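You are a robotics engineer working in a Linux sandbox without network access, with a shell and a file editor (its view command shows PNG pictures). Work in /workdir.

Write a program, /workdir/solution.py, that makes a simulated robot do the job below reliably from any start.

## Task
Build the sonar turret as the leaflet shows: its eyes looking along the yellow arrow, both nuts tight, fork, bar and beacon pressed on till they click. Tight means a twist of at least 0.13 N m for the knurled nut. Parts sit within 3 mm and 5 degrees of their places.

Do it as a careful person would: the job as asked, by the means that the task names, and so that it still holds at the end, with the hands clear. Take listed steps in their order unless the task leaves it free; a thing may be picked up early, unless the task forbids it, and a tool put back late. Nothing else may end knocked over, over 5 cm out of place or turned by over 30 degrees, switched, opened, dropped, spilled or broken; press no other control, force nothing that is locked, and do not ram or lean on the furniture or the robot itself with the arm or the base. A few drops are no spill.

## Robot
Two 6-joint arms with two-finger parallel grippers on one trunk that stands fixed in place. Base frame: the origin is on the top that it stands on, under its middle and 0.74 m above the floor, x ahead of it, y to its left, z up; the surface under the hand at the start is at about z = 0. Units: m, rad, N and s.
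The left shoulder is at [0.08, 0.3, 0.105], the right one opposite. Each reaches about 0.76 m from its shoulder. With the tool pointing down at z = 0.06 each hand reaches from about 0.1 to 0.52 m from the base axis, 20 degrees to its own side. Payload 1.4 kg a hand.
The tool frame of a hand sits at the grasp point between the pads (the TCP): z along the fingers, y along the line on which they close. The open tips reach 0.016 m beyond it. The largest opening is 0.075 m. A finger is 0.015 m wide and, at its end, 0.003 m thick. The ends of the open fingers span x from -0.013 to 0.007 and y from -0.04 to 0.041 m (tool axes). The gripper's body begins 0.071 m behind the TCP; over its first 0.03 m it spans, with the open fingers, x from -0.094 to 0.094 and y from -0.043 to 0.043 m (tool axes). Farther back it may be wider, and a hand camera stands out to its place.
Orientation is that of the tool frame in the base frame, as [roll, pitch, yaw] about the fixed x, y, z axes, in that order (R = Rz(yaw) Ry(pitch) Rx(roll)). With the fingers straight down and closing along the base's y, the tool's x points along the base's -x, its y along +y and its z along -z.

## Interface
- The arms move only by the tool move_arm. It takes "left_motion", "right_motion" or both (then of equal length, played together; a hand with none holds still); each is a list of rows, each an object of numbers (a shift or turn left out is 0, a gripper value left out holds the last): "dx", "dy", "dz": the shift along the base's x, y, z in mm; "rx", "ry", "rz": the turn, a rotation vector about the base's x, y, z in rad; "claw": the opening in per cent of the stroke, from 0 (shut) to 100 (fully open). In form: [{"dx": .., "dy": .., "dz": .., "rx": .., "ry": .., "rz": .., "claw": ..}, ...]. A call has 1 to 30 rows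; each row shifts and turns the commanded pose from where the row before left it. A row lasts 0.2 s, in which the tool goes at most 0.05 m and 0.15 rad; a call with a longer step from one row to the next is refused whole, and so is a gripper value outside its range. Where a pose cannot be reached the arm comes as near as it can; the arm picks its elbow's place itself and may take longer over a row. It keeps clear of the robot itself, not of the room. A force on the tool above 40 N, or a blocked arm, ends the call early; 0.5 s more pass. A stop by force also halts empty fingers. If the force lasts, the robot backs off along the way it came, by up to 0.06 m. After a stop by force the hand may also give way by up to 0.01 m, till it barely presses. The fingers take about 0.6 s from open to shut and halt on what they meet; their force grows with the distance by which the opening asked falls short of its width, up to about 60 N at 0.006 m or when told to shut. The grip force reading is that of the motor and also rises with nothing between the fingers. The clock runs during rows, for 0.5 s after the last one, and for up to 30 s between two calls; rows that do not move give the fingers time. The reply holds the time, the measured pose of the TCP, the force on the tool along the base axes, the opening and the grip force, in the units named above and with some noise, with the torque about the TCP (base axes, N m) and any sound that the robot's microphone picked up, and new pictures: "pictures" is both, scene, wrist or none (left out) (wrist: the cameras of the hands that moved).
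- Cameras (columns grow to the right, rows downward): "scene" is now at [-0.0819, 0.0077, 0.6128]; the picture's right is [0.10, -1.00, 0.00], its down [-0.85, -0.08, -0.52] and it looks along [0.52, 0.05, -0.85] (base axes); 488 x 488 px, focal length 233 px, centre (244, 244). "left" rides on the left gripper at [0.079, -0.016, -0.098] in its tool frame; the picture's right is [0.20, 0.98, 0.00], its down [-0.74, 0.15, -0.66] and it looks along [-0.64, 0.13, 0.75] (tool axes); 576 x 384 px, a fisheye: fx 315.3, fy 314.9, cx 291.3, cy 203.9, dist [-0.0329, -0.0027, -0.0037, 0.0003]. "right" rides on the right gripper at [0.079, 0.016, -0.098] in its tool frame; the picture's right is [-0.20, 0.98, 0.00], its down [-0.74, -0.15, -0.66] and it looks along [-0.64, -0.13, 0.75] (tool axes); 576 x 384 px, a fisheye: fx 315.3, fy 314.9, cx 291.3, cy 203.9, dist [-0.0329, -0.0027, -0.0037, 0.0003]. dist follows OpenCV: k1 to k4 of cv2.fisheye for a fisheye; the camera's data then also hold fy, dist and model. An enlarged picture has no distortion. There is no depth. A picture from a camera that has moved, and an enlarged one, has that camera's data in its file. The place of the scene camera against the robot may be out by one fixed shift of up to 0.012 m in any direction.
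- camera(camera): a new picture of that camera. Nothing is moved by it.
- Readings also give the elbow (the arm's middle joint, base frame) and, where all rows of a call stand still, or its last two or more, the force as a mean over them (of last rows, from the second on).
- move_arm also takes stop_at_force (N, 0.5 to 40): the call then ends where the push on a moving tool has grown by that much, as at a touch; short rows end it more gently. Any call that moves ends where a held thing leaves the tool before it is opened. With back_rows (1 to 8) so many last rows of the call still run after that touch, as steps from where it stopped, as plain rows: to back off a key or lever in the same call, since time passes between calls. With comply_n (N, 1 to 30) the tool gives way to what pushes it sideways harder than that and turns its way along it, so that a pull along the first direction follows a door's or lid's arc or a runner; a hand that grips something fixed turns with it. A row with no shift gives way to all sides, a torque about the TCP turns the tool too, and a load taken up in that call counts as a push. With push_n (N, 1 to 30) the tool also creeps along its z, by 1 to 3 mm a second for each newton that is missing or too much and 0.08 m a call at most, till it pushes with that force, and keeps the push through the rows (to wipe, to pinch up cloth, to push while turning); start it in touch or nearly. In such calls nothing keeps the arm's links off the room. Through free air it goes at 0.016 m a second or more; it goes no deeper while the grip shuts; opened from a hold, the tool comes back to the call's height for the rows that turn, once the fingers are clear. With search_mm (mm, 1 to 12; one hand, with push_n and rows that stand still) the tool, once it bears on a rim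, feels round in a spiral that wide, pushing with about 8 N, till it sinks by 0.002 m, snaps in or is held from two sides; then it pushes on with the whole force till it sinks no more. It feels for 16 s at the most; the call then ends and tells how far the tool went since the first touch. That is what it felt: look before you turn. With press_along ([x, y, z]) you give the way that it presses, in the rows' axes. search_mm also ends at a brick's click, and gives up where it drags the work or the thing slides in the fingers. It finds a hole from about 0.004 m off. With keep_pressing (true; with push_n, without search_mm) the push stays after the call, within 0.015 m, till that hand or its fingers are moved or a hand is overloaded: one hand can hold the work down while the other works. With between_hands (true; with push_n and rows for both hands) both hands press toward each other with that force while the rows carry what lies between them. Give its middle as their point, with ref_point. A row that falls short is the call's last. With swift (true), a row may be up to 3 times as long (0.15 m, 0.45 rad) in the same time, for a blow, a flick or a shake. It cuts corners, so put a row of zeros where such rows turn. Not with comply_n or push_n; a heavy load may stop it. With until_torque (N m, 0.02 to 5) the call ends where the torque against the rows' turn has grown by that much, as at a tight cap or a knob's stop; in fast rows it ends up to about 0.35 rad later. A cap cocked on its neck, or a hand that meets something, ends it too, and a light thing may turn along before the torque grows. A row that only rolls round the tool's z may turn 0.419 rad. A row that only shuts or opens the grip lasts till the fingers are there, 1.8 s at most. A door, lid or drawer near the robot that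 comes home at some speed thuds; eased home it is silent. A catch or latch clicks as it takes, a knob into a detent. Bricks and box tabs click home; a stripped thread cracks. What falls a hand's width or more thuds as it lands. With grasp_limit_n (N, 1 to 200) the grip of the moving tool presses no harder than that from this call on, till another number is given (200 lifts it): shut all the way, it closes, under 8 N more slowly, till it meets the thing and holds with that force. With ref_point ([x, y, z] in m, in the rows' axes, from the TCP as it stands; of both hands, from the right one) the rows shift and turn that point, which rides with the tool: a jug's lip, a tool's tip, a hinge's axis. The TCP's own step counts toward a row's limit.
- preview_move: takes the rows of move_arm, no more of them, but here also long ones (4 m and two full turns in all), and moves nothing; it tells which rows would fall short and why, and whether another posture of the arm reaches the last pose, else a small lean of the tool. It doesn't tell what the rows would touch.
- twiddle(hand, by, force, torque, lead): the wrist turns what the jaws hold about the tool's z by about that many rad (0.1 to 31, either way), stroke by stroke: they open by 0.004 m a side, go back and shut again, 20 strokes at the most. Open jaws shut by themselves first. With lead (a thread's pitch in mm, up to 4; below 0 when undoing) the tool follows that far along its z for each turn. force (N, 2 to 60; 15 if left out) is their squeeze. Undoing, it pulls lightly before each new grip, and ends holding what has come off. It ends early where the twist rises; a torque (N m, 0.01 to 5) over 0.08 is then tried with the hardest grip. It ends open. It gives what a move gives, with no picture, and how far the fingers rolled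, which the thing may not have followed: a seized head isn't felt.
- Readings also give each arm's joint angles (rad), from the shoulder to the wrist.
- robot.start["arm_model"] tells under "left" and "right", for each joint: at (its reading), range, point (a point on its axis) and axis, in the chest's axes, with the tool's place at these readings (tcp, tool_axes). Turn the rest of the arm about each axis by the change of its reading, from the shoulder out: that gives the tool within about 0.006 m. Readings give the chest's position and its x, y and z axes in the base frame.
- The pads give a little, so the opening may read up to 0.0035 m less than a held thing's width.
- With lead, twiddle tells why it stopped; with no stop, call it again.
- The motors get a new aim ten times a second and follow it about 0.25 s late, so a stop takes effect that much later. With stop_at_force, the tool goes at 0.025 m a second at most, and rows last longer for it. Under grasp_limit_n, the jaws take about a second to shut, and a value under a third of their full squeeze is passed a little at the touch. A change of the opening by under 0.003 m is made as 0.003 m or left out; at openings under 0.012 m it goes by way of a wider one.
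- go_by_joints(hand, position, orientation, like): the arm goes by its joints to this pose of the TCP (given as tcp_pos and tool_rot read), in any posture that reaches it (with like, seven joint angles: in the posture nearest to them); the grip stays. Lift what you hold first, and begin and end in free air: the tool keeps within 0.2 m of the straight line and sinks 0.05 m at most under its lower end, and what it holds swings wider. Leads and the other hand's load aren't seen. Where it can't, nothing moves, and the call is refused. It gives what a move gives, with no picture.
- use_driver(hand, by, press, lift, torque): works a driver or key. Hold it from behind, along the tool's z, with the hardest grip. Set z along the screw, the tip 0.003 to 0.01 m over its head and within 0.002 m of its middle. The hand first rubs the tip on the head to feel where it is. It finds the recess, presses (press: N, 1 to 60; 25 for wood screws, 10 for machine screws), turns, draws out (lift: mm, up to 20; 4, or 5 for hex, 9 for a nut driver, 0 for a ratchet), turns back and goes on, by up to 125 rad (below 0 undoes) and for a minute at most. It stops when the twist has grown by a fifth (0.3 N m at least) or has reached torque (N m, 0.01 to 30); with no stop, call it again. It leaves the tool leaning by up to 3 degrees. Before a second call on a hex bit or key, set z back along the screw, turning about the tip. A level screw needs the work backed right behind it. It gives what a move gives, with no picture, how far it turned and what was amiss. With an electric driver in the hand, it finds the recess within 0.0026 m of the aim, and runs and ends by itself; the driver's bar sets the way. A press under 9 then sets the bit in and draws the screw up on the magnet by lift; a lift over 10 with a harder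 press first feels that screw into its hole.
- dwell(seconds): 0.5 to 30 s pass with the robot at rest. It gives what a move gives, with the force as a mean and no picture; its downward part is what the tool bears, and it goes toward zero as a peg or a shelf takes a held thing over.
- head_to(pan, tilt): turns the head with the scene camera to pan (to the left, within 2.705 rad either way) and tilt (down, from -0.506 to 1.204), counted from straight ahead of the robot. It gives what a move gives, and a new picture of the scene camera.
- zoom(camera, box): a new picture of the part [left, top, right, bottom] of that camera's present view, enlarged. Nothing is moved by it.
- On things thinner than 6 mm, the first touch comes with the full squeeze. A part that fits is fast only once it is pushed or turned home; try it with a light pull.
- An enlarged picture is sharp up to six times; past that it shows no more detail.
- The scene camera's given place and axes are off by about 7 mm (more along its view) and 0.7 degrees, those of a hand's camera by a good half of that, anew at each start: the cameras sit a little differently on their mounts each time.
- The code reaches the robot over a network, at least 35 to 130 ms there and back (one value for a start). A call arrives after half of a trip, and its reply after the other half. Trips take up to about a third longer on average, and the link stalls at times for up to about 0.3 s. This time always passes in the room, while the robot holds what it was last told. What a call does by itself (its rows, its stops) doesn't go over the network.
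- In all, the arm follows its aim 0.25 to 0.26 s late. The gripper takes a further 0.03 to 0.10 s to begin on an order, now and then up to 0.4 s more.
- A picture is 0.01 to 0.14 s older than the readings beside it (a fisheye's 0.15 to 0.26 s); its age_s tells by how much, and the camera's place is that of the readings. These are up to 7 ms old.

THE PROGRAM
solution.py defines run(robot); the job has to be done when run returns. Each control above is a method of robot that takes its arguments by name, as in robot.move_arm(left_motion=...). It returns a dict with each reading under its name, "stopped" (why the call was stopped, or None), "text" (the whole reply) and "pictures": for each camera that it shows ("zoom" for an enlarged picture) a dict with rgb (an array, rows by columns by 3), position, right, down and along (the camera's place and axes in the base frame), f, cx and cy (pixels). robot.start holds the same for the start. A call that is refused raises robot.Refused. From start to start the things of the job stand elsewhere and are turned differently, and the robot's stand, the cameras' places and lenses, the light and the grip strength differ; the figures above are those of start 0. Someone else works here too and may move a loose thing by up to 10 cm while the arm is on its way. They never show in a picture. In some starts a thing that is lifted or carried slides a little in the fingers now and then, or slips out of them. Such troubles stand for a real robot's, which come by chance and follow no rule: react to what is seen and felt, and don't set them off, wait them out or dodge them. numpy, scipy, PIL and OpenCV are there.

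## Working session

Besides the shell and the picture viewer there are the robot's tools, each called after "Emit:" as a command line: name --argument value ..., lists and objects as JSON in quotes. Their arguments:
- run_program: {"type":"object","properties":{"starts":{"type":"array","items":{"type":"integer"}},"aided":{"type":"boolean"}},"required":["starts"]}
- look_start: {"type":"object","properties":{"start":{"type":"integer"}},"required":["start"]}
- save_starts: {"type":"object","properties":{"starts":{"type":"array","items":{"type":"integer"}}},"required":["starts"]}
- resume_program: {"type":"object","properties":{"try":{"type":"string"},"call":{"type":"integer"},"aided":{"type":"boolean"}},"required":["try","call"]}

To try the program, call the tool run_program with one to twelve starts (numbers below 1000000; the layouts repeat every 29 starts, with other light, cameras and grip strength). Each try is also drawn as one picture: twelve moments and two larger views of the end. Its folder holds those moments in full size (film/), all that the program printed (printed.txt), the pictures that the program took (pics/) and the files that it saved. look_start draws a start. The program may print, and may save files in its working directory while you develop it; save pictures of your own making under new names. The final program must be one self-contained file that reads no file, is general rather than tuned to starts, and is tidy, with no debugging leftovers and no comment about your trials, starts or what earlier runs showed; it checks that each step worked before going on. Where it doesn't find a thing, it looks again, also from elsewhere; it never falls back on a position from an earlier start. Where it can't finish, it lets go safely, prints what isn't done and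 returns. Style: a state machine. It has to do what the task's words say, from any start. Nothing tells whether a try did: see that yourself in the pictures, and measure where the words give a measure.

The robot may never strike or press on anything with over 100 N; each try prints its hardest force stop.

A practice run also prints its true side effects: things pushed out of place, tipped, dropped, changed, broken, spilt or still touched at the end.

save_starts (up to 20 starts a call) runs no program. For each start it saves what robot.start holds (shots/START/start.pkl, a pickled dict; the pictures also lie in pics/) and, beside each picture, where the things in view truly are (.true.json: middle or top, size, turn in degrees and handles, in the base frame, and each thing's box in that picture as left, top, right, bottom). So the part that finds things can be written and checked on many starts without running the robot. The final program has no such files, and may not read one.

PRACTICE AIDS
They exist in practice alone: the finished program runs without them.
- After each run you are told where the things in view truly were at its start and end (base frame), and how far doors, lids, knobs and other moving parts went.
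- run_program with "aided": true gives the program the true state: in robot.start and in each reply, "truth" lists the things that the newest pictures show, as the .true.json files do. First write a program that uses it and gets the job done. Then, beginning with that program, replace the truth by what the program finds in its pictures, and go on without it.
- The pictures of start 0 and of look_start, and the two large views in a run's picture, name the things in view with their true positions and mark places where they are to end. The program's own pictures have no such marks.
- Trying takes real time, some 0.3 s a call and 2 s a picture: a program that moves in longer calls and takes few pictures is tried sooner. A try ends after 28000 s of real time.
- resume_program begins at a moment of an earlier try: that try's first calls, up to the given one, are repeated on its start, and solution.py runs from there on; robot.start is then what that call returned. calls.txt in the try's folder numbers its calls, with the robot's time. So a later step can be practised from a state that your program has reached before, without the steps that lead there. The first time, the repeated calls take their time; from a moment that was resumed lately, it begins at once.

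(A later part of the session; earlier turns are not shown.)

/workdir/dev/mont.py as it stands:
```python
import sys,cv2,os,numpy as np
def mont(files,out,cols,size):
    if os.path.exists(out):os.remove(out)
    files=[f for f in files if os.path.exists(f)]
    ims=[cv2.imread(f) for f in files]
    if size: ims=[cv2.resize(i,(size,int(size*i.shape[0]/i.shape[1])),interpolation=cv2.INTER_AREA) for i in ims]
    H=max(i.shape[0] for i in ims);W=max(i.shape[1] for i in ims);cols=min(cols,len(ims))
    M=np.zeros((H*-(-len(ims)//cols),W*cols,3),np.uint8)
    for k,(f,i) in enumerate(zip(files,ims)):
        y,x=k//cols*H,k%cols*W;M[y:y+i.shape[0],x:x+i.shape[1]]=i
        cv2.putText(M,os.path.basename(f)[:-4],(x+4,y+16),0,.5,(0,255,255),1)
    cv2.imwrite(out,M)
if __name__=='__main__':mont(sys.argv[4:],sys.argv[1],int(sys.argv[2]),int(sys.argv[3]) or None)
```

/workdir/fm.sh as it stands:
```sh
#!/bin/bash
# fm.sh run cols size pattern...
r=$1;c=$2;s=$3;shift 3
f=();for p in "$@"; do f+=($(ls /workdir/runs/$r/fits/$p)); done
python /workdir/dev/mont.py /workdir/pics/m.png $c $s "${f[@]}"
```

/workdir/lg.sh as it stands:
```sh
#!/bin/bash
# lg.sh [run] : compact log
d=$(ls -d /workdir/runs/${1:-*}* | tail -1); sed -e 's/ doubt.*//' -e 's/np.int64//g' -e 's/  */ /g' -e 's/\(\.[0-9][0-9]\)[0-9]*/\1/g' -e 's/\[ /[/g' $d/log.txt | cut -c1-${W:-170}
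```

Emit:
run_program --starts '[9,10,11,12,13,14,15,16]'

```text
start 9: the program ran to its end; ended at 915 s after 519 calls; force stops 0; side effects: none; picture: runs/052_start9/film.png
truly, at the start (base frame, m): turret foot middle [0.287, 0.188, 0.039], turned -10.0 degrees; blue pan servo middle [0.535, 0.282, 0.028], turned 75.0 degrees; clamp plate middle [0.458, 0.199, 0.025], turned -133.0 degrees; sonar sensor middle [0.212, -0.102, 0.022], turned 58.0 degrees; knurled nut middle [0.36, 0.291, 0.017], turned -160.0 degrees; knurled nut middle [0.475, 0.094, 0.017], turned -14.0 degrees; sensor fork middle [0.236, 0.076, 0.018], turned -99.0 degrees; top bar middle [0.249, -0.125, 0.019], turned 38.0 degrees; red beacon middle [0.132, 0.003, 0.02], turned -151.0 degrees; turret parts board middle [0.345, 0.086, 0.013], turned -133.0 degrees; leaflet middle [0.514, -0.072, 0.133], turned -133.0 degrees; teal club t-shirt middle [0.695, 0.439, 0.043], its own corners (two of the hem, then the upper outer ends) [[0.779, 0.532, 0.009], [0.692, 0.413, 0.002], [0.69, 0.582, 0.003], [0.797, 0.453, 0.001]], the middle of its top edge [0.583, 0.367, 0.011], 13% lying open
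truly, at the end (base frame, m): turret foot middle [0.285, 0.191, 0.039], turned -13.0 degrees; blue pan servo middle [0.274, 0.194, 0.047], turned -13.0 degrees; clamp plate middle [0.274, 0.195, 0.055], turned 167.0 degrees; sonar sensor middle [0.281, 0.189, 0.091], turned -12.0 degrees; knurled nut middle [0.313, 0.185, 0.065], turned 35.0 degrees; knurled nut middle [0.235, 0.203, 0.061], turned -134.0 degrees; sensor fork middle [0.282, 0.193, 0.087], turned -12.0 degrees; top bar middle [0.281, 0.194, 0.114], turned 168.0 degrees; red beacon middle [0.28, 0.195, 0.131], turned 177.0 degrees
the first nut withstood 0.32 N m
the second nut withstood 0.31 N m
The turret is built.

start 10: the program ran to its end; ended at 897 s after 558 calls; force stops 0; side effects: none; picture: runs/052_start10/film.png
truly, at the start (base frame, m): turret foot middle [0.309, 0.108, 0.041], turned -135.0 degrees; blue pan servo middle [0.221, 0.134, 0.034], turned -92.0 degrees; clamp plate middle [0.458, 0.186, 0.025], turned -135.0 degrees; sonar sensor middle [0.288, 0.244, 0.008], turned 35.0 degrees; knurled nut middle [0.443, 0.037, 0.017], turned -35.0 degrees; knurled nut middle [0.56, 0.245, 0.006], turned 25.0 degrees; sensor fork middle [0.148, 0.052, 0.021], turned 16.0 degrees; top bar middle [0.241, -0.117, 0.019], turned 18.0 degrees; red beacon middle [0.362, -0.04, 0.02], turned -153.0 degrees; turret parts board middle [0.341, 0.077, 0.013], turned -135.0 degrees; leaflet middle [0.504, -0.087, 0.133], turned -135.0 degrees; teal club t-shirt middle [0.695, 0.439, 0.043], its own corners (two of the hem, then the upper outer ends) [[0.779, 0.532, 0.009], [0.692, 0.413, 0.002], [0.69, 0.582, 0.003], [0.797, 0.453, 0.001]], the middle of its top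 edge [0.583, 0.367, 0.011], 13% lying open
truly, at the end (base frame, m): turret foot middle [0.338, 0.383, 0.03], turned -136.0 degrees; blue pan servo middle [0.345, 0.39, 0.038], turned -135.0 degrees; clamp plate middle [0.344, 0.39, 0.046], turned -135.0 degrees; sonar sensor middle [0.288, 0.244, 0.008], turned 35.0 degrees; knurled nut middle [0.316, 0.362, 0.054], turned -98.0 degrees; knurled nut middle [0.373, 0.418, 0.054], turned -4.0 degrees; sensor fork middle [0.148, 0.052, 0.021], turned 16.0 degrees; top bar middle [0.241, -0.117, 0.019], turned 18.0 degrees; red beacon middle [0.362, -0.042, 0.02], turned -85.0 degrees
the first nut withstood 0.31 N m
the second nut withstood 0.37 N m
fasten: the second nut is not down on the plate
the second nut withstood 0.29 N m
fasten: the second nut is not down on the plate
the second nut withstood 0.30 N m
fasten: the second nut is not down on the plate
the second nut withstood 0.30 N m
fasten: the second nut is not down on the plate
the second nut withstood 0.28 N m
fasten: the second nut is not down on the plate
the second nut withstood 0.31 N m
fasten: the second nut is not down on the plate
the second nut withstood 0.31 N m
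fasten: the second nut is not down on the plate
the second nut withstood 0.29 N m
fasten: the second nut is not down on the plate
the second nut withstood 0.32 N m
fasten: the second nut is not down on the plate
Not done: the second nut, the fork, the sensor, the bar, the beacon.

start 11: the program ran to its end; ended at 902 s after 526 calls; force stops 0; side effects: none; picture: runs/052_start11/film.png
truly, at the start (base frame, m): turret foot middle [0.274, 0.124, 0.041], turned 125.0 degrees; blue pan servo middle [0.392, 0.281, 0.034], turned 160.0 degrees; clamp plate middle [0.457, 0.186, 0.025], turned -135.0 degrees; sonar sensor middle [0.157, -0.124, 0.008], turned 105.0 degrees; knurled nut middle [0.351, 0.216, 0.017], turned -136.0 degrees; knurled nut middle [0.617, 0.176, 0.006], turned 85.0 degrees; sensor fork middle [0.136, -0.007, 0.018], turned 159.0 degrees; top bar middle [0.303, -0.029, 0.019], turned 55.0 degrees; red beacon middle [0.284, 0.223, 0.014], turned 143.0 degrees; turret parts board middle [0.341, 0.077, 0.013], turned -135.0 degrees; leaflet middle [0.504, -0.087, 0.133], turned -135.0 degrees; teal club t-shirt middle [0.695, 0.439, 0.043], its own corners (two of the hem, then the upper outer ends) [[0.779, 0.532, 0.009], [0.692, 0.413, 0.002], [0.69, 0.582, 0.003], [0.797, 0.453, 0.001]], the middle of its top edge [0.583, 0.367, 0.011], 13% lying open
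truly, at the end (base frame, m): turret foot middle [0.275, 0.125, 0.041], turned 125.0 degrees; blue pan servo middle [0.281, 0.117, 0.049], turned 125.0 degrees; clamp plate middle [0.28, 0.117, 0.057], turned 125.0 degrees; sonar sensor middle [0.279, 0.127, 0.093], turned 124.0 degrees; knurled nut middle [0.304, 0.084, 0.065], turned 175.0 degrees; knurled nut middle [0.258, 0.149, 0.065], turned -22.0 degrees; sensor fork middle [0.275, 0.125, 0.089], turned 124.0 degrees; top bar middle [0.275, 0.125, 0.116], turned 124.0 degrees; red beacon middle [0.275, 0.125, 0.133], turned 131.0 degrees
the first nut withstood 0.34 N m
the second nut withstood 0.38 N m
The turret is built.

start 12: the program ran to its end; ended at 947 s after 546 calls; force stops 0; side effects: none; picture: runs/052_start12/film.png
truly, at the start (base frame, m): turret foot middle [0.305, 0.149, 0.039], turned 136.0 degrees; blue pan servo middle [0.471, 0.063, 0.034], turned -138.0 degrees; clamp plate middle [0.476, 0.177, 0.025], turned -137.0 degrees; sonar sensor middle [0.076, 0.13, 0.008], turned -92.0 degrees; knurled nut middle [0.349, 0.234, 0.017], turned 107.0 degrees; knurled nut middle [0.46, 0.276, 0.017], turned 22.0 degrees; sensor fork middle [0.348, -0.038, 0.018], turned 88.0 degrees; top bar middle [0.242, -0.128, 0.019], turned 169.0 degrees; red beacon middle [0.14, -0.048, 0.02], turned 160.0 degrees; turret parts board middle [0.355, 0.072, 0.013], turned -137.0 degrees; leaflet middle [0.511, -0.098, 0.133], turned -137.0 degrees; teal club t-shirt middle [0.695, 0.439, 0.043], its own corners (two of the hem, then the upper outer ends) [[0.779, 0.532, 0.009], [0.692, 0.413, 0.002], [0.69, 0.582, 0.003], [0.797, 0.453, 0.001]], the middle of its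 top edge [0.583, 0.367, 0.011], 13% lying open
truly, at the end (base frame, m): turret foot middle [0.304, 0.153, 0.039], turned 132.0 degrees; blue pan servo middle [0.311, 0.146, 0.048], turned 133.0 degrees; clamp plate middle [0.31, 0.146, 0.056], turned 133.0 degrees; sonar sensor middle [0.034, 0.146, 0.008], turned -89.0 degrees; knurled nut middle [0.337, 0.117, 0.065], turned 37.0 degrees; knurled nut middle [0.283, 0.176, 0.062], turned -60.0 degrees; sensor fork middle [0.303, 0.154, 0.088], turned 132.0 degrees; top bar middle [0.242, -0.126, 0.019], turned 170.0 degrees; red beacon middle [0.139, -0.047, 0.02], turned 161.0 degrees
the first nut withstood 0.31 N m
the second nut withstood 0.34 N m
dislodge: the left arm fell short
dislodge: the left arm fell short
the sensor cannot be brought into a fit grip
Not done: the sensor, the bar, the beacon.

start 13: the program ran to its end; ended at 922 s after 539 calls; force stops 0; side effects: none; picture: runs/052_start13/film.png
truly, at the start (base frame, m): turret foot middle [0.33, 0.274, 0.036], turned 49.0 degrees; blue pan servo middle [0.313, -0.017, 0.034], turned -21.0 degrees; clamp plate middle [0.45, 0.171, 0.025], turned -135.0 degrees; sonar sensor middle [0.25, -0.074, 0.022], turned -25.0 degrees; knurled nut middle [0.417, 0.224, 0.017], turned 19.0 degrees; knurled nut middle [0.443, 0.272, 0.017], turned 109.0 degrees; sensor fork middle [0.135, -0.04, 0.018], turned 92.0 degrees; top bar middle [0.191, -0.136, 0.019], turned -131.0 degrees; red beacon middle [0.306, -0.115, 0.02], turned -84.0 degrees; turret parts board middle [0.334, 0.061, 0.013], turned -135.0 degrees; leaflet middle [0.499, -0.101, 0.133], turned -135.0 degrees; teal club t-shirt middle [0.695, 0.439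, 0.043], its own corners (two of the hem, then the upper outer ends) [[0.779, 0.532, 0.009], [0.692, 0.413, 0.002], [0.69, 0.582, 0.003], [0.797, 0.453, 0.001]], the middle of its top edge [0.583, 0.367, 0.011], 13% lying open
truly, at the end (base frame, m): turret foot middle [0.334, 0.35, 0.03], turned 31.0 degrees; blue pan servo middle [0.325, 0.345, 0.038], turned 31.0 degrees; clamp plate middle [0.324, 0.345, 0.046], turned -149.0 degrees; sonar sensor middle [0.336, 0.346, 0.082], turned 32.0 degrees; knurled nut middle [0.291, 0.325, 0.054], turned -10.0 degrees; knurled nut middle [0.359, 0.366, 0.054], turned 78.0 degrees; sensor fork middle [0.333, 0.35, 0.078], turned 32.0 degrees; top bar middle [0.333, 0.35, 0.105], turned 32.0 degrees; red beacon middle [0.333, 0.35, 0.122], turned -153.0 degrees
the first nut withstood 0.34 N m
the second nut withstood 0.26 N m
The turret is built.

start 14: the program ran to its end; ended at 400 s after 305 calls; force stops 0; side effects: none; picture: runs/052_start14/film.png
truly, at the start (base frame, m): turret foot middle [0.231, 0.192, 0.036], turned 71.0 degrees; blue pan servo middle [0.159, -0.026, 0.034], turned 53.0 degrees; clamp plate middle [0.454, 0.186, 0.025], turned -134.0 degrees; sonar sensor middle [0.148, 0.104, 0.011], turned 106.0 degrees; knurled nut middle [0.326, 0.013, 0.017], turned -83.0 degrees; sensor fork middle [0.121, 0.044, 0.017], turned -64.0 degrees; top bar middle [0.43, 0.075, 0.019], turned -111.0 degrees; red beacon middle [0.23, -0.076, 0.02], turned 156.0 degrees; turret parts board middle [0.34, 0.075, 0.013], turned -134.0 degrees; leaflet middle [0.507, -0.086, 0.133], turned -134.0 degrees; teal club t-shirt middle [0.695, 0.439, 0.043], its own corners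 (two of the hem, then the upper outer ends) [[0.779, 0.532, 0.009], [0.692, 0.413, 0.002], [0.69, 0.582, 0.003], [0.797, 0.453, 0.001]], the middle of its top edge [0.583, 0.367, 0.011], 13% lying open
truly, at the end (base frame, m): turret foot middle [0.265, 0.154, 0.035], turned -134.0 degrees; blue pan servo middle [0.278, 0.155, 0.032], turned -134.0 degrees; clamp plate middle [0.285, 0.15, 0.029], turned -134.0 degrees; sonar sensor middle [0.148, 0.104, 0.011], turned 106.0 degrees; knurled nut middle [0.264, 0.114, 0.026], turned -100.0 degrees; sensor fork middle [0.122, 0.043, 0.017], turned -64.0 degrees; top bar middle [0.431, 0.075, 0.019], turned -111.0 degrees; red beacon middle [0.23, -0.077, 0.02], turned 155.0 degrees
fasten: the left fingers closed to 0 mm, not 20 mm
fasten: the first nut sits askew
insert: a pose is out of the left arm's reach
the first nut cannot be brought into a fit grip
Not done: the first nut, the second nut, the fork, the sensor, the bar, the beacon.

start 15: the program ran to its end; ended at 1015 s after 603 calls; force stops 0; side effects: none; picture: runs/052_start15/film.png
truly, at the start (base frame, m): turret foot middle [0.309, 0.108, 0.041], turned -135.0 degrees; blue pan servo middle [0.203, 0.181, 0.01], turned -116.0 degrees; clamp plate middle [0.458, 0.186, 0.025], turned -135.0 degrees; sonar sensor middle [0.142, 0.019, 0.022], turned 0.0 degrees; knurled nut middle [0.297, 0.201, 0.017], turned 17.0 degrees; knurled nut middle [0.52, 0.172, 0.017], turned 116.0 degrees; sensor fork middle [0.344, 0.301, 0.014], turned 145.0 degrees; top bar middle [0.137, 0.122, 0.008], turned -8.0 degrees; red beacon middle [0.319, -0.047, 0.02], turned -113.0 degrees; turret parts board middle [0.341, 0.077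, 0.013], turned -135.0 degrees; leaflet middle [0.504, -0.087, 0.133], turned -135.0 degrees; teal club t-shirt middle [0.695, 0.439, 0.043], its own corners (two of the hem, then the upper outer ends) [[0.779, 0.532, 0.009], [0.692, 0.413, 0.002], [0.69, 0.582, 0.003], [0.797, 0.453, 0.001]], the middle of its top edge [0.583, 0.367, 0.011], 13% lying open
truly, at the end (base frame, m): turret foot middle [0.307, 0.109, 0.041], turned -135.0 degrees; blue pan servo middle [0.314, 0.116, 0.049], turned -136.0 degrees; clamp plate middle [0.315, 0.116, 0.057], turned -136.0 degrees; sonar sensor middle [0.304, 0.112, 0.093], turned -135.0 degrees; knurled nut middle [0.286, 0.088, 0.065], turned 148.0 degrees; knurled nut middle [0.343, 0.144, 0.065], turned 52.0 degrees; sensor fork middle [0.307, 0.109, 0.089], turned 45.0 degrees; top bar middle [0.307, 0.109, 0.116], turned -135.0 degrees; red beacon middle [0.307, 0.109, 0.133], turned 160.0 degrees
insert: the servo does not go in
the first nut withstood 0.33 N m
the second nut withstood 0.36 N m
The turret is built.

start 16: the program ran to its end; ended at 999 s after 614 calls; force stops 0; side effects: none; picture: runs/052_start16/film.png
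truly, at the start (base frame, m): turret foot middle [0.306, 0.134, 0.041], turned -167.0 degrees; blue pan servo middle [0.625, 0.211, 0.023], turned 180.0 degrees; clamp plate middle [0.481, 0.195, 0.025], turned -135.0 degrees; sonar sensor middle [0.346, -0.01, 0.022], turned 40.0 degrees; knurled nut middle [0.267, 0.268, 0.006], turned 40.0 degrees; knurled nut middle [0.408, 0.27, 0.017], turned -5.0 degrees; sensor fork middle [0.219, -0.095, 0.023], turned 122.0 degrees; top bar middle [0.444, 0.219, 0.019], turned 43.0 degrees; red beacon middle [0.145, -0.104, 0.009], turned -146.0 degrees; turret parts board middle [0.364, 0.086, 0.013], turned -135.0 degrees; leaflet middle [0.527, -0.078, 0.133], turned -135.0 degrees; teal club t-shirt middle [0.695, 0.439, 0.043], its own corners (two of the hem, then the upper outer ends) [[0.779, 0.532, 0.009], [0.692, 0.413, 0.002], [0.69, 0.582, 0.003], [0.797, 0.453, 0.001]], the middle of its top edge [0.583, 0.367, 0.011], 13% lying open
truly, at the end (base frame, m): turret foot middle [0.307, 0.135, 0.041], turned -167.0 degrees; blue pan servo middle [0.316, 0.137, 0.049], turned -167.0 degrees; clamp plate middle [0.317, 0.137, 0.057], turned -166.0 degrees; sonar sensor middle [0.306, 0.139, 0.093], turned -166.0 degrees; knurled nut middle [0.356, 0.146, 0.065], turned -19.0 degrees; knurled nut middle [0.278, 0.128, 0.065], turned -78.0 degrees; sensor fork middle [0.306, 0.135, 0.089], turned 14.0 degrees; top bar middle [0.306, 0.135, 0.116], turned 14.0 degrees; red beacon middle [0.306, 0.135, 0.133], turned -159.0 degrees
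the first nut withstood 0.29 N m
the second nut withstood 0.24 N m
The turret is built.
```

```bash
cd /workdir; W=170 ./lg.sh 052_start14 | awk -F'[][]' '$2<=190' | grep -v 'see \|find ' | head -90
```

```text
[0] == wake the servo t=0 cpu=0
[11] == measure the servo t=8 cpu=4
[34] checkpoint servo
[34] == search the servo t=36 cpu=6
[48] == settle the servo t=51 cpu=13
[51] identify foot True [224. 196. 10.] up[-0.05 -0.09 0.99] yaw 72
[56] shut 26.9/27.2
[58] set_down foot [306. 351. 3.] up[0. 0. 1.] yaw -150 toolz [0. -0. -1.]
[66] identify foot True [305. 351. 3.] up[0. 0. 1.] yaw -151
[66] == settle the servo t=76 cpu=16
[66] == fetch the servo t=76 cpu=16
[66] plan 0.07 left (1, 47) toolz [-0.08 -0.11 -0.99] stops 0
[69] identify servo True [150. -20. 12.] up[-0.01 0.01 1. ] yaw 53
[75] shut 19.2/20.0
[76] == deliver the servo t=91 cpu=17
[79] == insert the servo t=98 cpu=18
[79] offer toolz [0.11 0.06 -0.99] q [0.2 0.1 0.29 1.12 0.01 -0.29]
[81] inspect True [2.15 0.99 24.49 -0.25 0.45 0.26]
[84] wiggle [-2.39 0.97 20.35 0.65 0.87 0.15]
[85] inspect True [-2.58 0.75 20.32 0.68 1. 0.21]
[87] inspect True [-0.18 0.32 28.73 0.27 -0.28 0.21]
[89] wiggle [0.51 0.45 12.94 -0.15 0.35 0.04]
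[90] inspect True [0.84 0.38 12.9 -0.13 0.33 0.11]
[91] wiggle [-0.33 -0.56 0.68 -0.2 0.06 0.11]
[94] == fasten the servo t=125 cpu=19
[95] inspect True [0.02 0.07 0.76 -0.12 0.12 -0.06]
[96] inspect True [-0.32 0. 0.13 -0.07 0.1 -0.05]
[96] checkpoint plate
[96] == fetch the plate t=125 cpu=19
[96] plan 0.13 left (1, 46) toolz [0.17 0.2 -0.96] stops 0
[99] identify plate True [446. 194. 22.] up[-0.01 -0. 1. ] yaw 47
[104] shut 35.2/35.6
[105] == deliver the plate t=135 cpu=20
[108] == insert the plate t=139 cpu=20
[108] offer toolz [0.23 0.11 -0.97] q [0.19 -0.01 0.42 0.99 0.03 -0.3 ]
[110] inspect True [-1.42 0.62 26.23 0.18 0.17 0.09]
[113] wiggle [0.53 -0.09 8.85 0.4 -0.19 0.01]
[114] inspect True [0.96 -0.22 8.82 0.31 -0.29 0.01]
[115] wiggle [0.26 -0.63 0.81 0.21 -0.09 -0.02]
[118] == fasten the plate t=156 cpu=21
[119] inspect True [0.4 -0.15 0.96 -0.22 -0.32 -0.22]
[120] inspect True [-0.04 -0.29 0.22 -0.13 -0.21 -0.21]
[120] checkpoint nut
[120] == fetch the first nut t=156 cpu=22
[120] plan 0.36 left (2, 47) toolz [0.24 0.01 -0.97] stops 0
[124] identify nut True [316. 19. 11.] up[-0.01 -0.01 1. ] yaw 0
[124] == fetch the first nut t=163 cpu=23
[124] plan 0.30 left (1, 0) toolz [-0.01 -0.01 -1. ] stops 0
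[126] identify nut True [316. 20. 11.] up[-0. -0.01 1. ] yaw -0
[132] shut 18.9/19.5
[133] == deliver the first nut t=176 cpu=25
[136] == insert the first nut t=181 cpu=25
[136] offer toolz [0.01 0.01 -1. ] q [0.11 0.08 0.31 1.24 -0.03 0.13]
[138] inspect True [0.4 -0.23 18.86 -0.57 -0.19 0. ]
[141] wiggle [0.33 0.31 5.49 0.61 0.17 -0. ]
[142] inspect True [0.4 -0.03 5.59 0.29 0.16 -0. ]
[145] == fasten the first nut t=195 cpu=26
[146] inspect True [0.15 -0.1 5.27 -0.06 0.54 0. ]
[149] inspect True [0.73 0.01 5.77 -0.05 0.32 0. ]
[153] move_arm {'until_torque': 0.22} None []
[153] twist 0.07 roll 0.05
[154] move_arm {'until_torque': 0.22} None []
[158] inspect True [0.15 -1.38 7.28 -0.14 0.1 0. ]
[161] PRINT fasten: the left fingers closed to 0 mm, not 20 mm
[161] == recover the first nut t=229 cpu=27
[164] == fasten the first nut t=232 cpu=27
[166] inspect True [4.73 -1.53 3.21 1.08 2.93 -0. ]
[166] PRINT fasten: the first nut sits askew
[166] == recover the first nut t=232 cpu=28
[168] == fetch the first nut t=235 cpu=28
[168] plan 0.03 left (1, 47) toolz [0.11 0.02 -0.99] stops 0
[171] identify nut True [267. 321. 54.] up[-0.02 -0. 1. ] yaw -148
[171] == fetch the first nut t=241 cpu=29
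[171] plan 0.36 left (2, 47) toolz [0.11 -0.08 -0.99] stops 0
[173] identify nut True [267. 322. 54.] up[-0.01 -0. 1. ] yaw -147
[178] shut 18.7/19.5
[179] == deliver the first nut t=250 cpu=31
[183] == insert the first nut t=253 cpu=31
[183] offer toolz [0.07 0.05 -1. ] q [-0.02 -0.03 0.41 1.19 0.02 0.24]
[186] inspect True [-0.03 -0.48 6.02 1.22 2.74 -0. ]
[189] wiggle [0.1 -1.89 10.16 0.04 0.52 -0. ]
```

View /workdir/runs/052_start14/film.png

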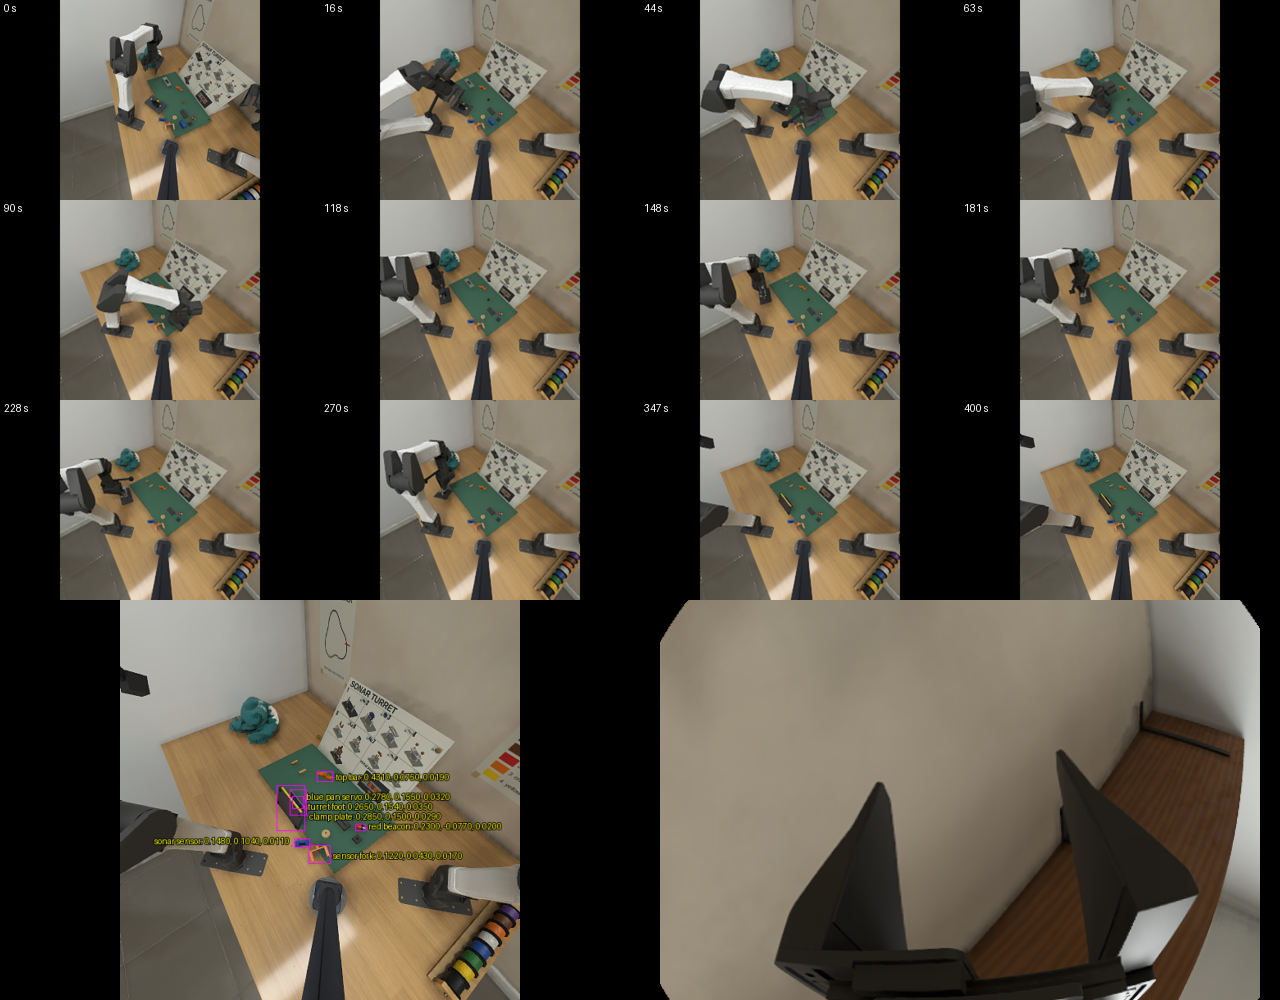

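```bash
cd /workdir; awk -F'[][]' '$2>=146 && $2<=171' runs/052_start14/log.txt | cut -c1-170; ./fm.sh 052_start14 3 460 '149*jpg' '158*jpg' '165*jpg' '166*jpg'
```

```text
[146]   see foot 0.87 e [-0.44  0.41 -0.26  0.17  0.11  0.22] doubt [1.8  0.84 0.8  0.25 0.39 0.3 ]
[146]   see plate 0.93 e [-0.74 -0.11  0.85 -0.04  0.03  0.03] doubt [0.38 0.24 0.51 0.31 0.28 0.27]
[146]   see nut 0.83 e [-0.67 -0.12  1.31  0.34 -0.49  1.1 ] doubt [1.04 1.02 3.59 2.01 2.01 2.01]
[146]   inspect True [ 0.15 -0.1   5.27 -0.06  0.54  0.  ]
[149]   see foot 0.74 e [ 1.83  1.94 -1.76  0.15 -0.19  0.15] doubt [1.99 1.8  1.19 0.43 0.48 0.53]
[149]   see plate 0.89 e [-0.57 -1.6   1.52 -0.14 -0.2   0.03] doubt [0.32 0.35 0.66 0.38 0.3  0.31]
[149]   see nut 0.84 e [-0.53 -1.17  1.17 -0.07  0.3   0.28] doubt [0.77 0.4  1.36 0.8  0.8  2.02]
[149]   inspect True [ 0.73  0.01  5.77 -0.05  0.32  0.  ]
[153] move_arm {'until_torque': 0.22} None []
[153]   twist 0.07 roll 0.05
[154] move_arm {'until_torque': 0.22} None []
[158]   see foot 0.48 e [-0.64 -0.32 -0.19  0.07  0.3  -0.79] doubt [1.92 1.6  1.14 0.41 0.45 0.51]
[158]   see plate 0.85 e [ 1.17  0.46 -0.18 -0.5   0.15 -2.56] doubt [1.8  1.59 1.34 0.49 0.5  0.56]
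[158]   see nut 0.87 e [-0.12  1.57  1.58  0.08  0.14 -0.86] doubt [0.56 0.63 1.03 0.73 0.7  2.06]
[158]   inspect True [ 0.15 -1.38  7.28 -0.14  0.1   0.  ]
[161] PRINT fasten: the left fingers closed to 0 mm, not 20 mm
[161] == recover the first nut t=229 cpu=27
[164] == fasten the first nut t=232 cpu=27
[165]   see foot 0.29 e [-1.51 -6.44 -1.6  -1.35  0.39 -0.11] doubt [1.89 1.61 1.13 0.41 0.45 0.5 ]
[165]   see plate 0.19 e [-1.81 -5.94 -2.09 -1.26  0.18 -0.06] doubt [1.81 1.58 1.22 0.48 0.51 0.53]
[166]   see foot 0.60 e [ -9.58 -14.66   3.3    2.13   3.86   1.87] doubt [1.89 1.61 1.13 0.41 0.45 0.5 ]
[166]   see nut 0.81 e [-4.42 -2.54 -2.98  1.49 -2.62  0.38] doubt [0.76 0.84 1.12 0.97 0.9  2.13]
[166]   inspect True [ 4.73 -1.53  3.21  1.08  2.93 -0.  ]
[166] PRINT fasten: the first nut sits askew
[166] == recover the first nut t=232 cpu=28
[168] == fetch the first nut t=235 cpu=28
[168] plan 0.03 left (1, 47) toolz [ 0.11  0.02 -0.99] stops 0
[171]   see nut 0.83 e [-0.36  2.87 -1.49 -2.12 -1.76  4.7 ] doubt [2.47 2.36 2.86 2.97 1.95 5.7 ]
[171]   identify nut True [267. 321.  54.] up[-0.02 -0.    1.  ] yaw -148
[171] == fetch the first nut t=241 cpu=29
[171] plan 0.36 left (2, 47) toolz [ 0.11 -0.08 -0.99] stops 0
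```

View /workdir/pics/m.png

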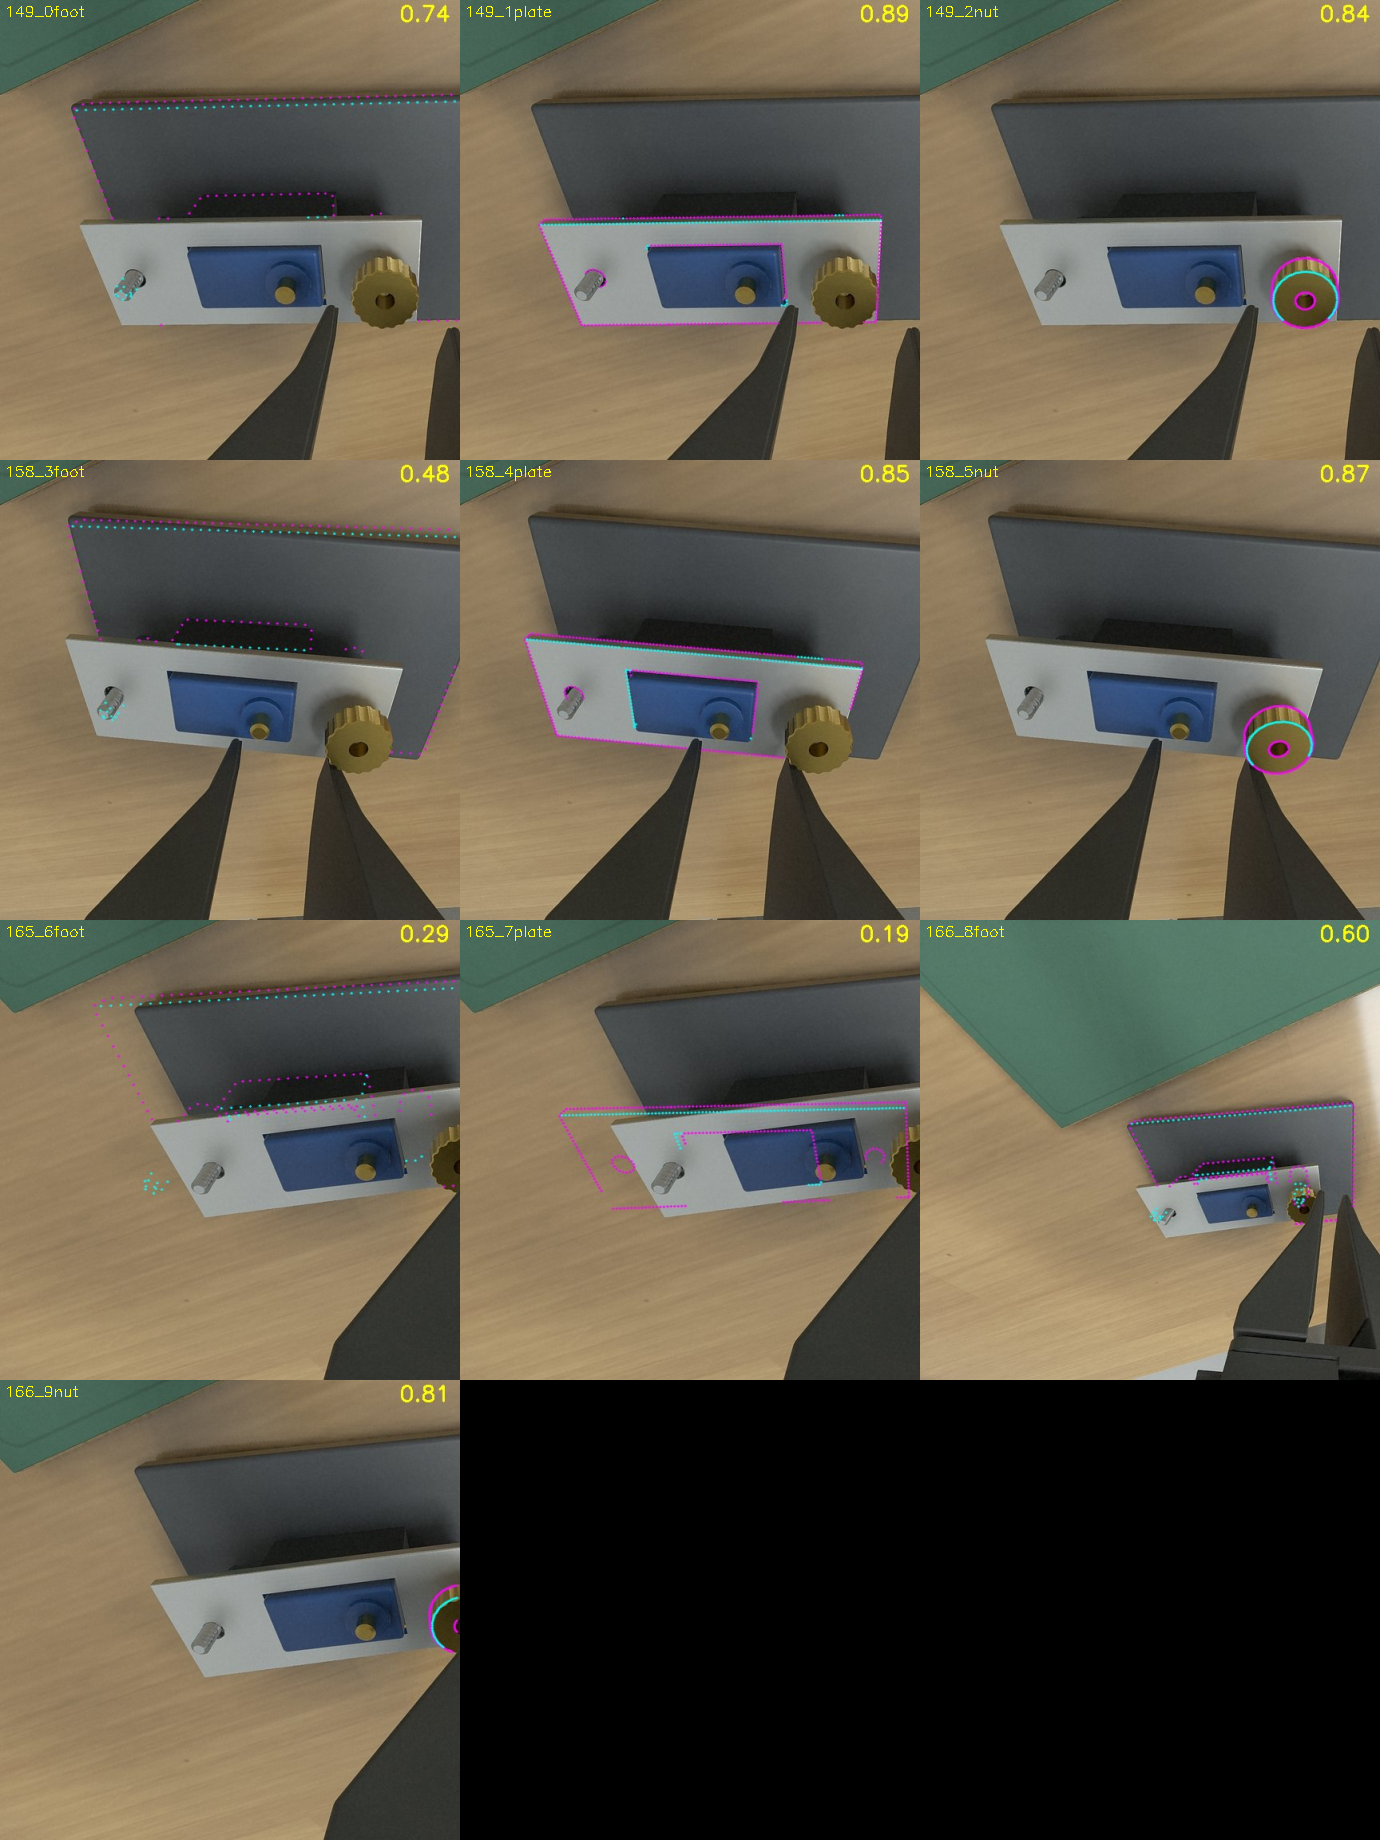

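```bash
cd /workdir; wc -l dev/p*.py; ls runs | tail -20
```

```text
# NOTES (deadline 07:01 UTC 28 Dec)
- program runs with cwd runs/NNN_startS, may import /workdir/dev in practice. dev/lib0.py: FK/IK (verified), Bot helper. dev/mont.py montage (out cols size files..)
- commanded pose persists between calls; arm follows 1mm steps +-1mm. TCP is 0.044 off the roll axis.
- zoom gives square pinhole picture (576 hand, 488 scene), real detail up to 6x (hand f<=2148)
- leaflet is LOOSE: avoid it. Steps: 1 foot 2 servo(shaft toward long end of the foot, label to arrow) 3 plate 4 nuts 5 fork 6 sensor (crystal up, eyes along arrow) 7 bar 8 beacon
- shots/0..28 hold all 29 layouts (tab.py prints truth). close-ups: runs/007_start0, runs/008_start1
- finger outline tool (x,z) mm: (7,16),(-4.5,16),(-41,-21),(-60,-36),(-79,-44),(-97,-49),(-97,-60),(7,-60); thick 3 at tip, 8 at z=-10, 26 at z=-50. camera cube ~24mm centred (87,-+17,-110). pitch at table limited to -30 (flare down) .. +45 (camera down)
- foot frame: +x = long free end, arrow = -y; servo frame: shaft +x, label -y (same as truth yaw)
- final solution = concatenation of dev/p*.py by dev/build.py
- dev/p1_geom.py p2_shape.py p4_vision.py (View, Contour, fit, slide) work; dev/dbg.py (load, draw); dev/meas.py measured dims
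foot {'h': 10.19, 'b': 1.62, 'px': -10.08, 'ax': -0.01, 'aw': 11.23, 'ay0': 23.96, 'ay1': 39.03, 'sx': 60.24, 'sy': 0.18, 's0': 1.31, 's1': 8.85, 'ox': 23.67, 'oy': 13.6, 'ix': 20.83, 'iy': 10.72, 'ph': 32.12, 'pd': 40.16, 'pr': 5.99, 'pz': 41.0, 'sr': 2.5, 'c': 1.0, 'top': 56.24, 'cw': 0.98} [0.77, 0.85, 0.79, 0.79]
servo {'h': 36.67, 'b': 1.38, 'lx': 15.01, 'l0': 6.76, 'l1': 18.76, 'hx': 23.98, 'hy': 4.99, 'hr': 2.04, 'fx': 27.0, 'fy': 9.45, 'f0': 26.32, 'f1': 28.71, 'sx': 9.98, 'br': 6.9, 'bh': 38.98, 'sr': 2.96, 'c': 0.88, 'top': 46.14} [0.9, 0.84, 0.89, 0.87]
plate {'oy': 17.81, 'ix': 20.89, 'iy': 10.74, 'h': 4.1, 'hx': 40.14, 'hr': 3.17} [0.95, 0.65, 0.41, 0.66]
nut {'h': 7.88, 'r2': 9.47, 'hr': 2.84} [0.67, 0.64, 0.66, 0.63]
bar {'y': 8.06, 'h': 8.0, 'b': 0.64, 'hx': 26.31, 'hr': 2.34, 'bx': 7.52, 'by': 7.49, 'top': 16.12, 's': 4.24, 's2': 3.27} [0.91, 0.88, 0.61]
beacon {'pr': 3.03, 'c': 0.69, 'z0': 5.59, 'z1': 11.62, 'r0': 8.49, 'r1': 8.25, 'z2': 23.85, 'r2': 6.53, 'z3': 28.26, 'r3': 2.85, 'z4': 30.42, 'top': 30.85} [0.9, 0.91, 0.9]
fork {'hr': 7.01, 'hc': 0.36, 'z0': 9.68, 'z1': 13.79, 'br': 3.18, 'by': 7.84, 'b': 0.93, 'x0': 20.47, 'x1': 23.67, 'x2': 28.94, 'uy': 5.89, 'z2': 41.8, 'px': 26.17, 'pr': 1.96, 'c': 0.91, 'top': 47.34, 'sl': 1.03} [0.86, 0.37, 0.55, 0.77, 0.82, 0.76]
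sensor {'t': 0.73, 'h': 27.09, 'kx': 10.96, 'ky': 2.56, 'k0': 8.36, 'k1': 17.14, 'qx': 4.99, 'qy': 2.68, 'q0': 21.29, 'q1': 24.33, 'cx': 11.42, 'cz': 13.02, 'cr': 7.96, 'cl': 12.67, 'mr': 6.59} [0.87, 0.91, 0.62, 0.67, 0.91, 0.9, 0.87, 0.7, 0.79]
    94 dev/p1_geom.py
   125 dev/p2_shape.py
    92 dev/p3_parts.py
   203 dev/p4_vision.py
    55 dev/p5_kin.py
   225 dev/p6_find.py
    97 dev/p7_belief.py
   229 dev/p8_robot.py
   351 dev/p9_plan.py
   274 dev/pa_bench.py
   250 dev/pb_hands.py
   311 dev/pc_job.py
     9 dev/plot.py
  2315 total
048_start3
048_start7
049_start1
049_start3
049_start5
049_start7
050_start3
050_start7
051_start1
051_start3
051_start6
051_start7
052_start10
052_start11
052_start12
052_start13
052_start14
052_start15
052_start16
052_start9
```

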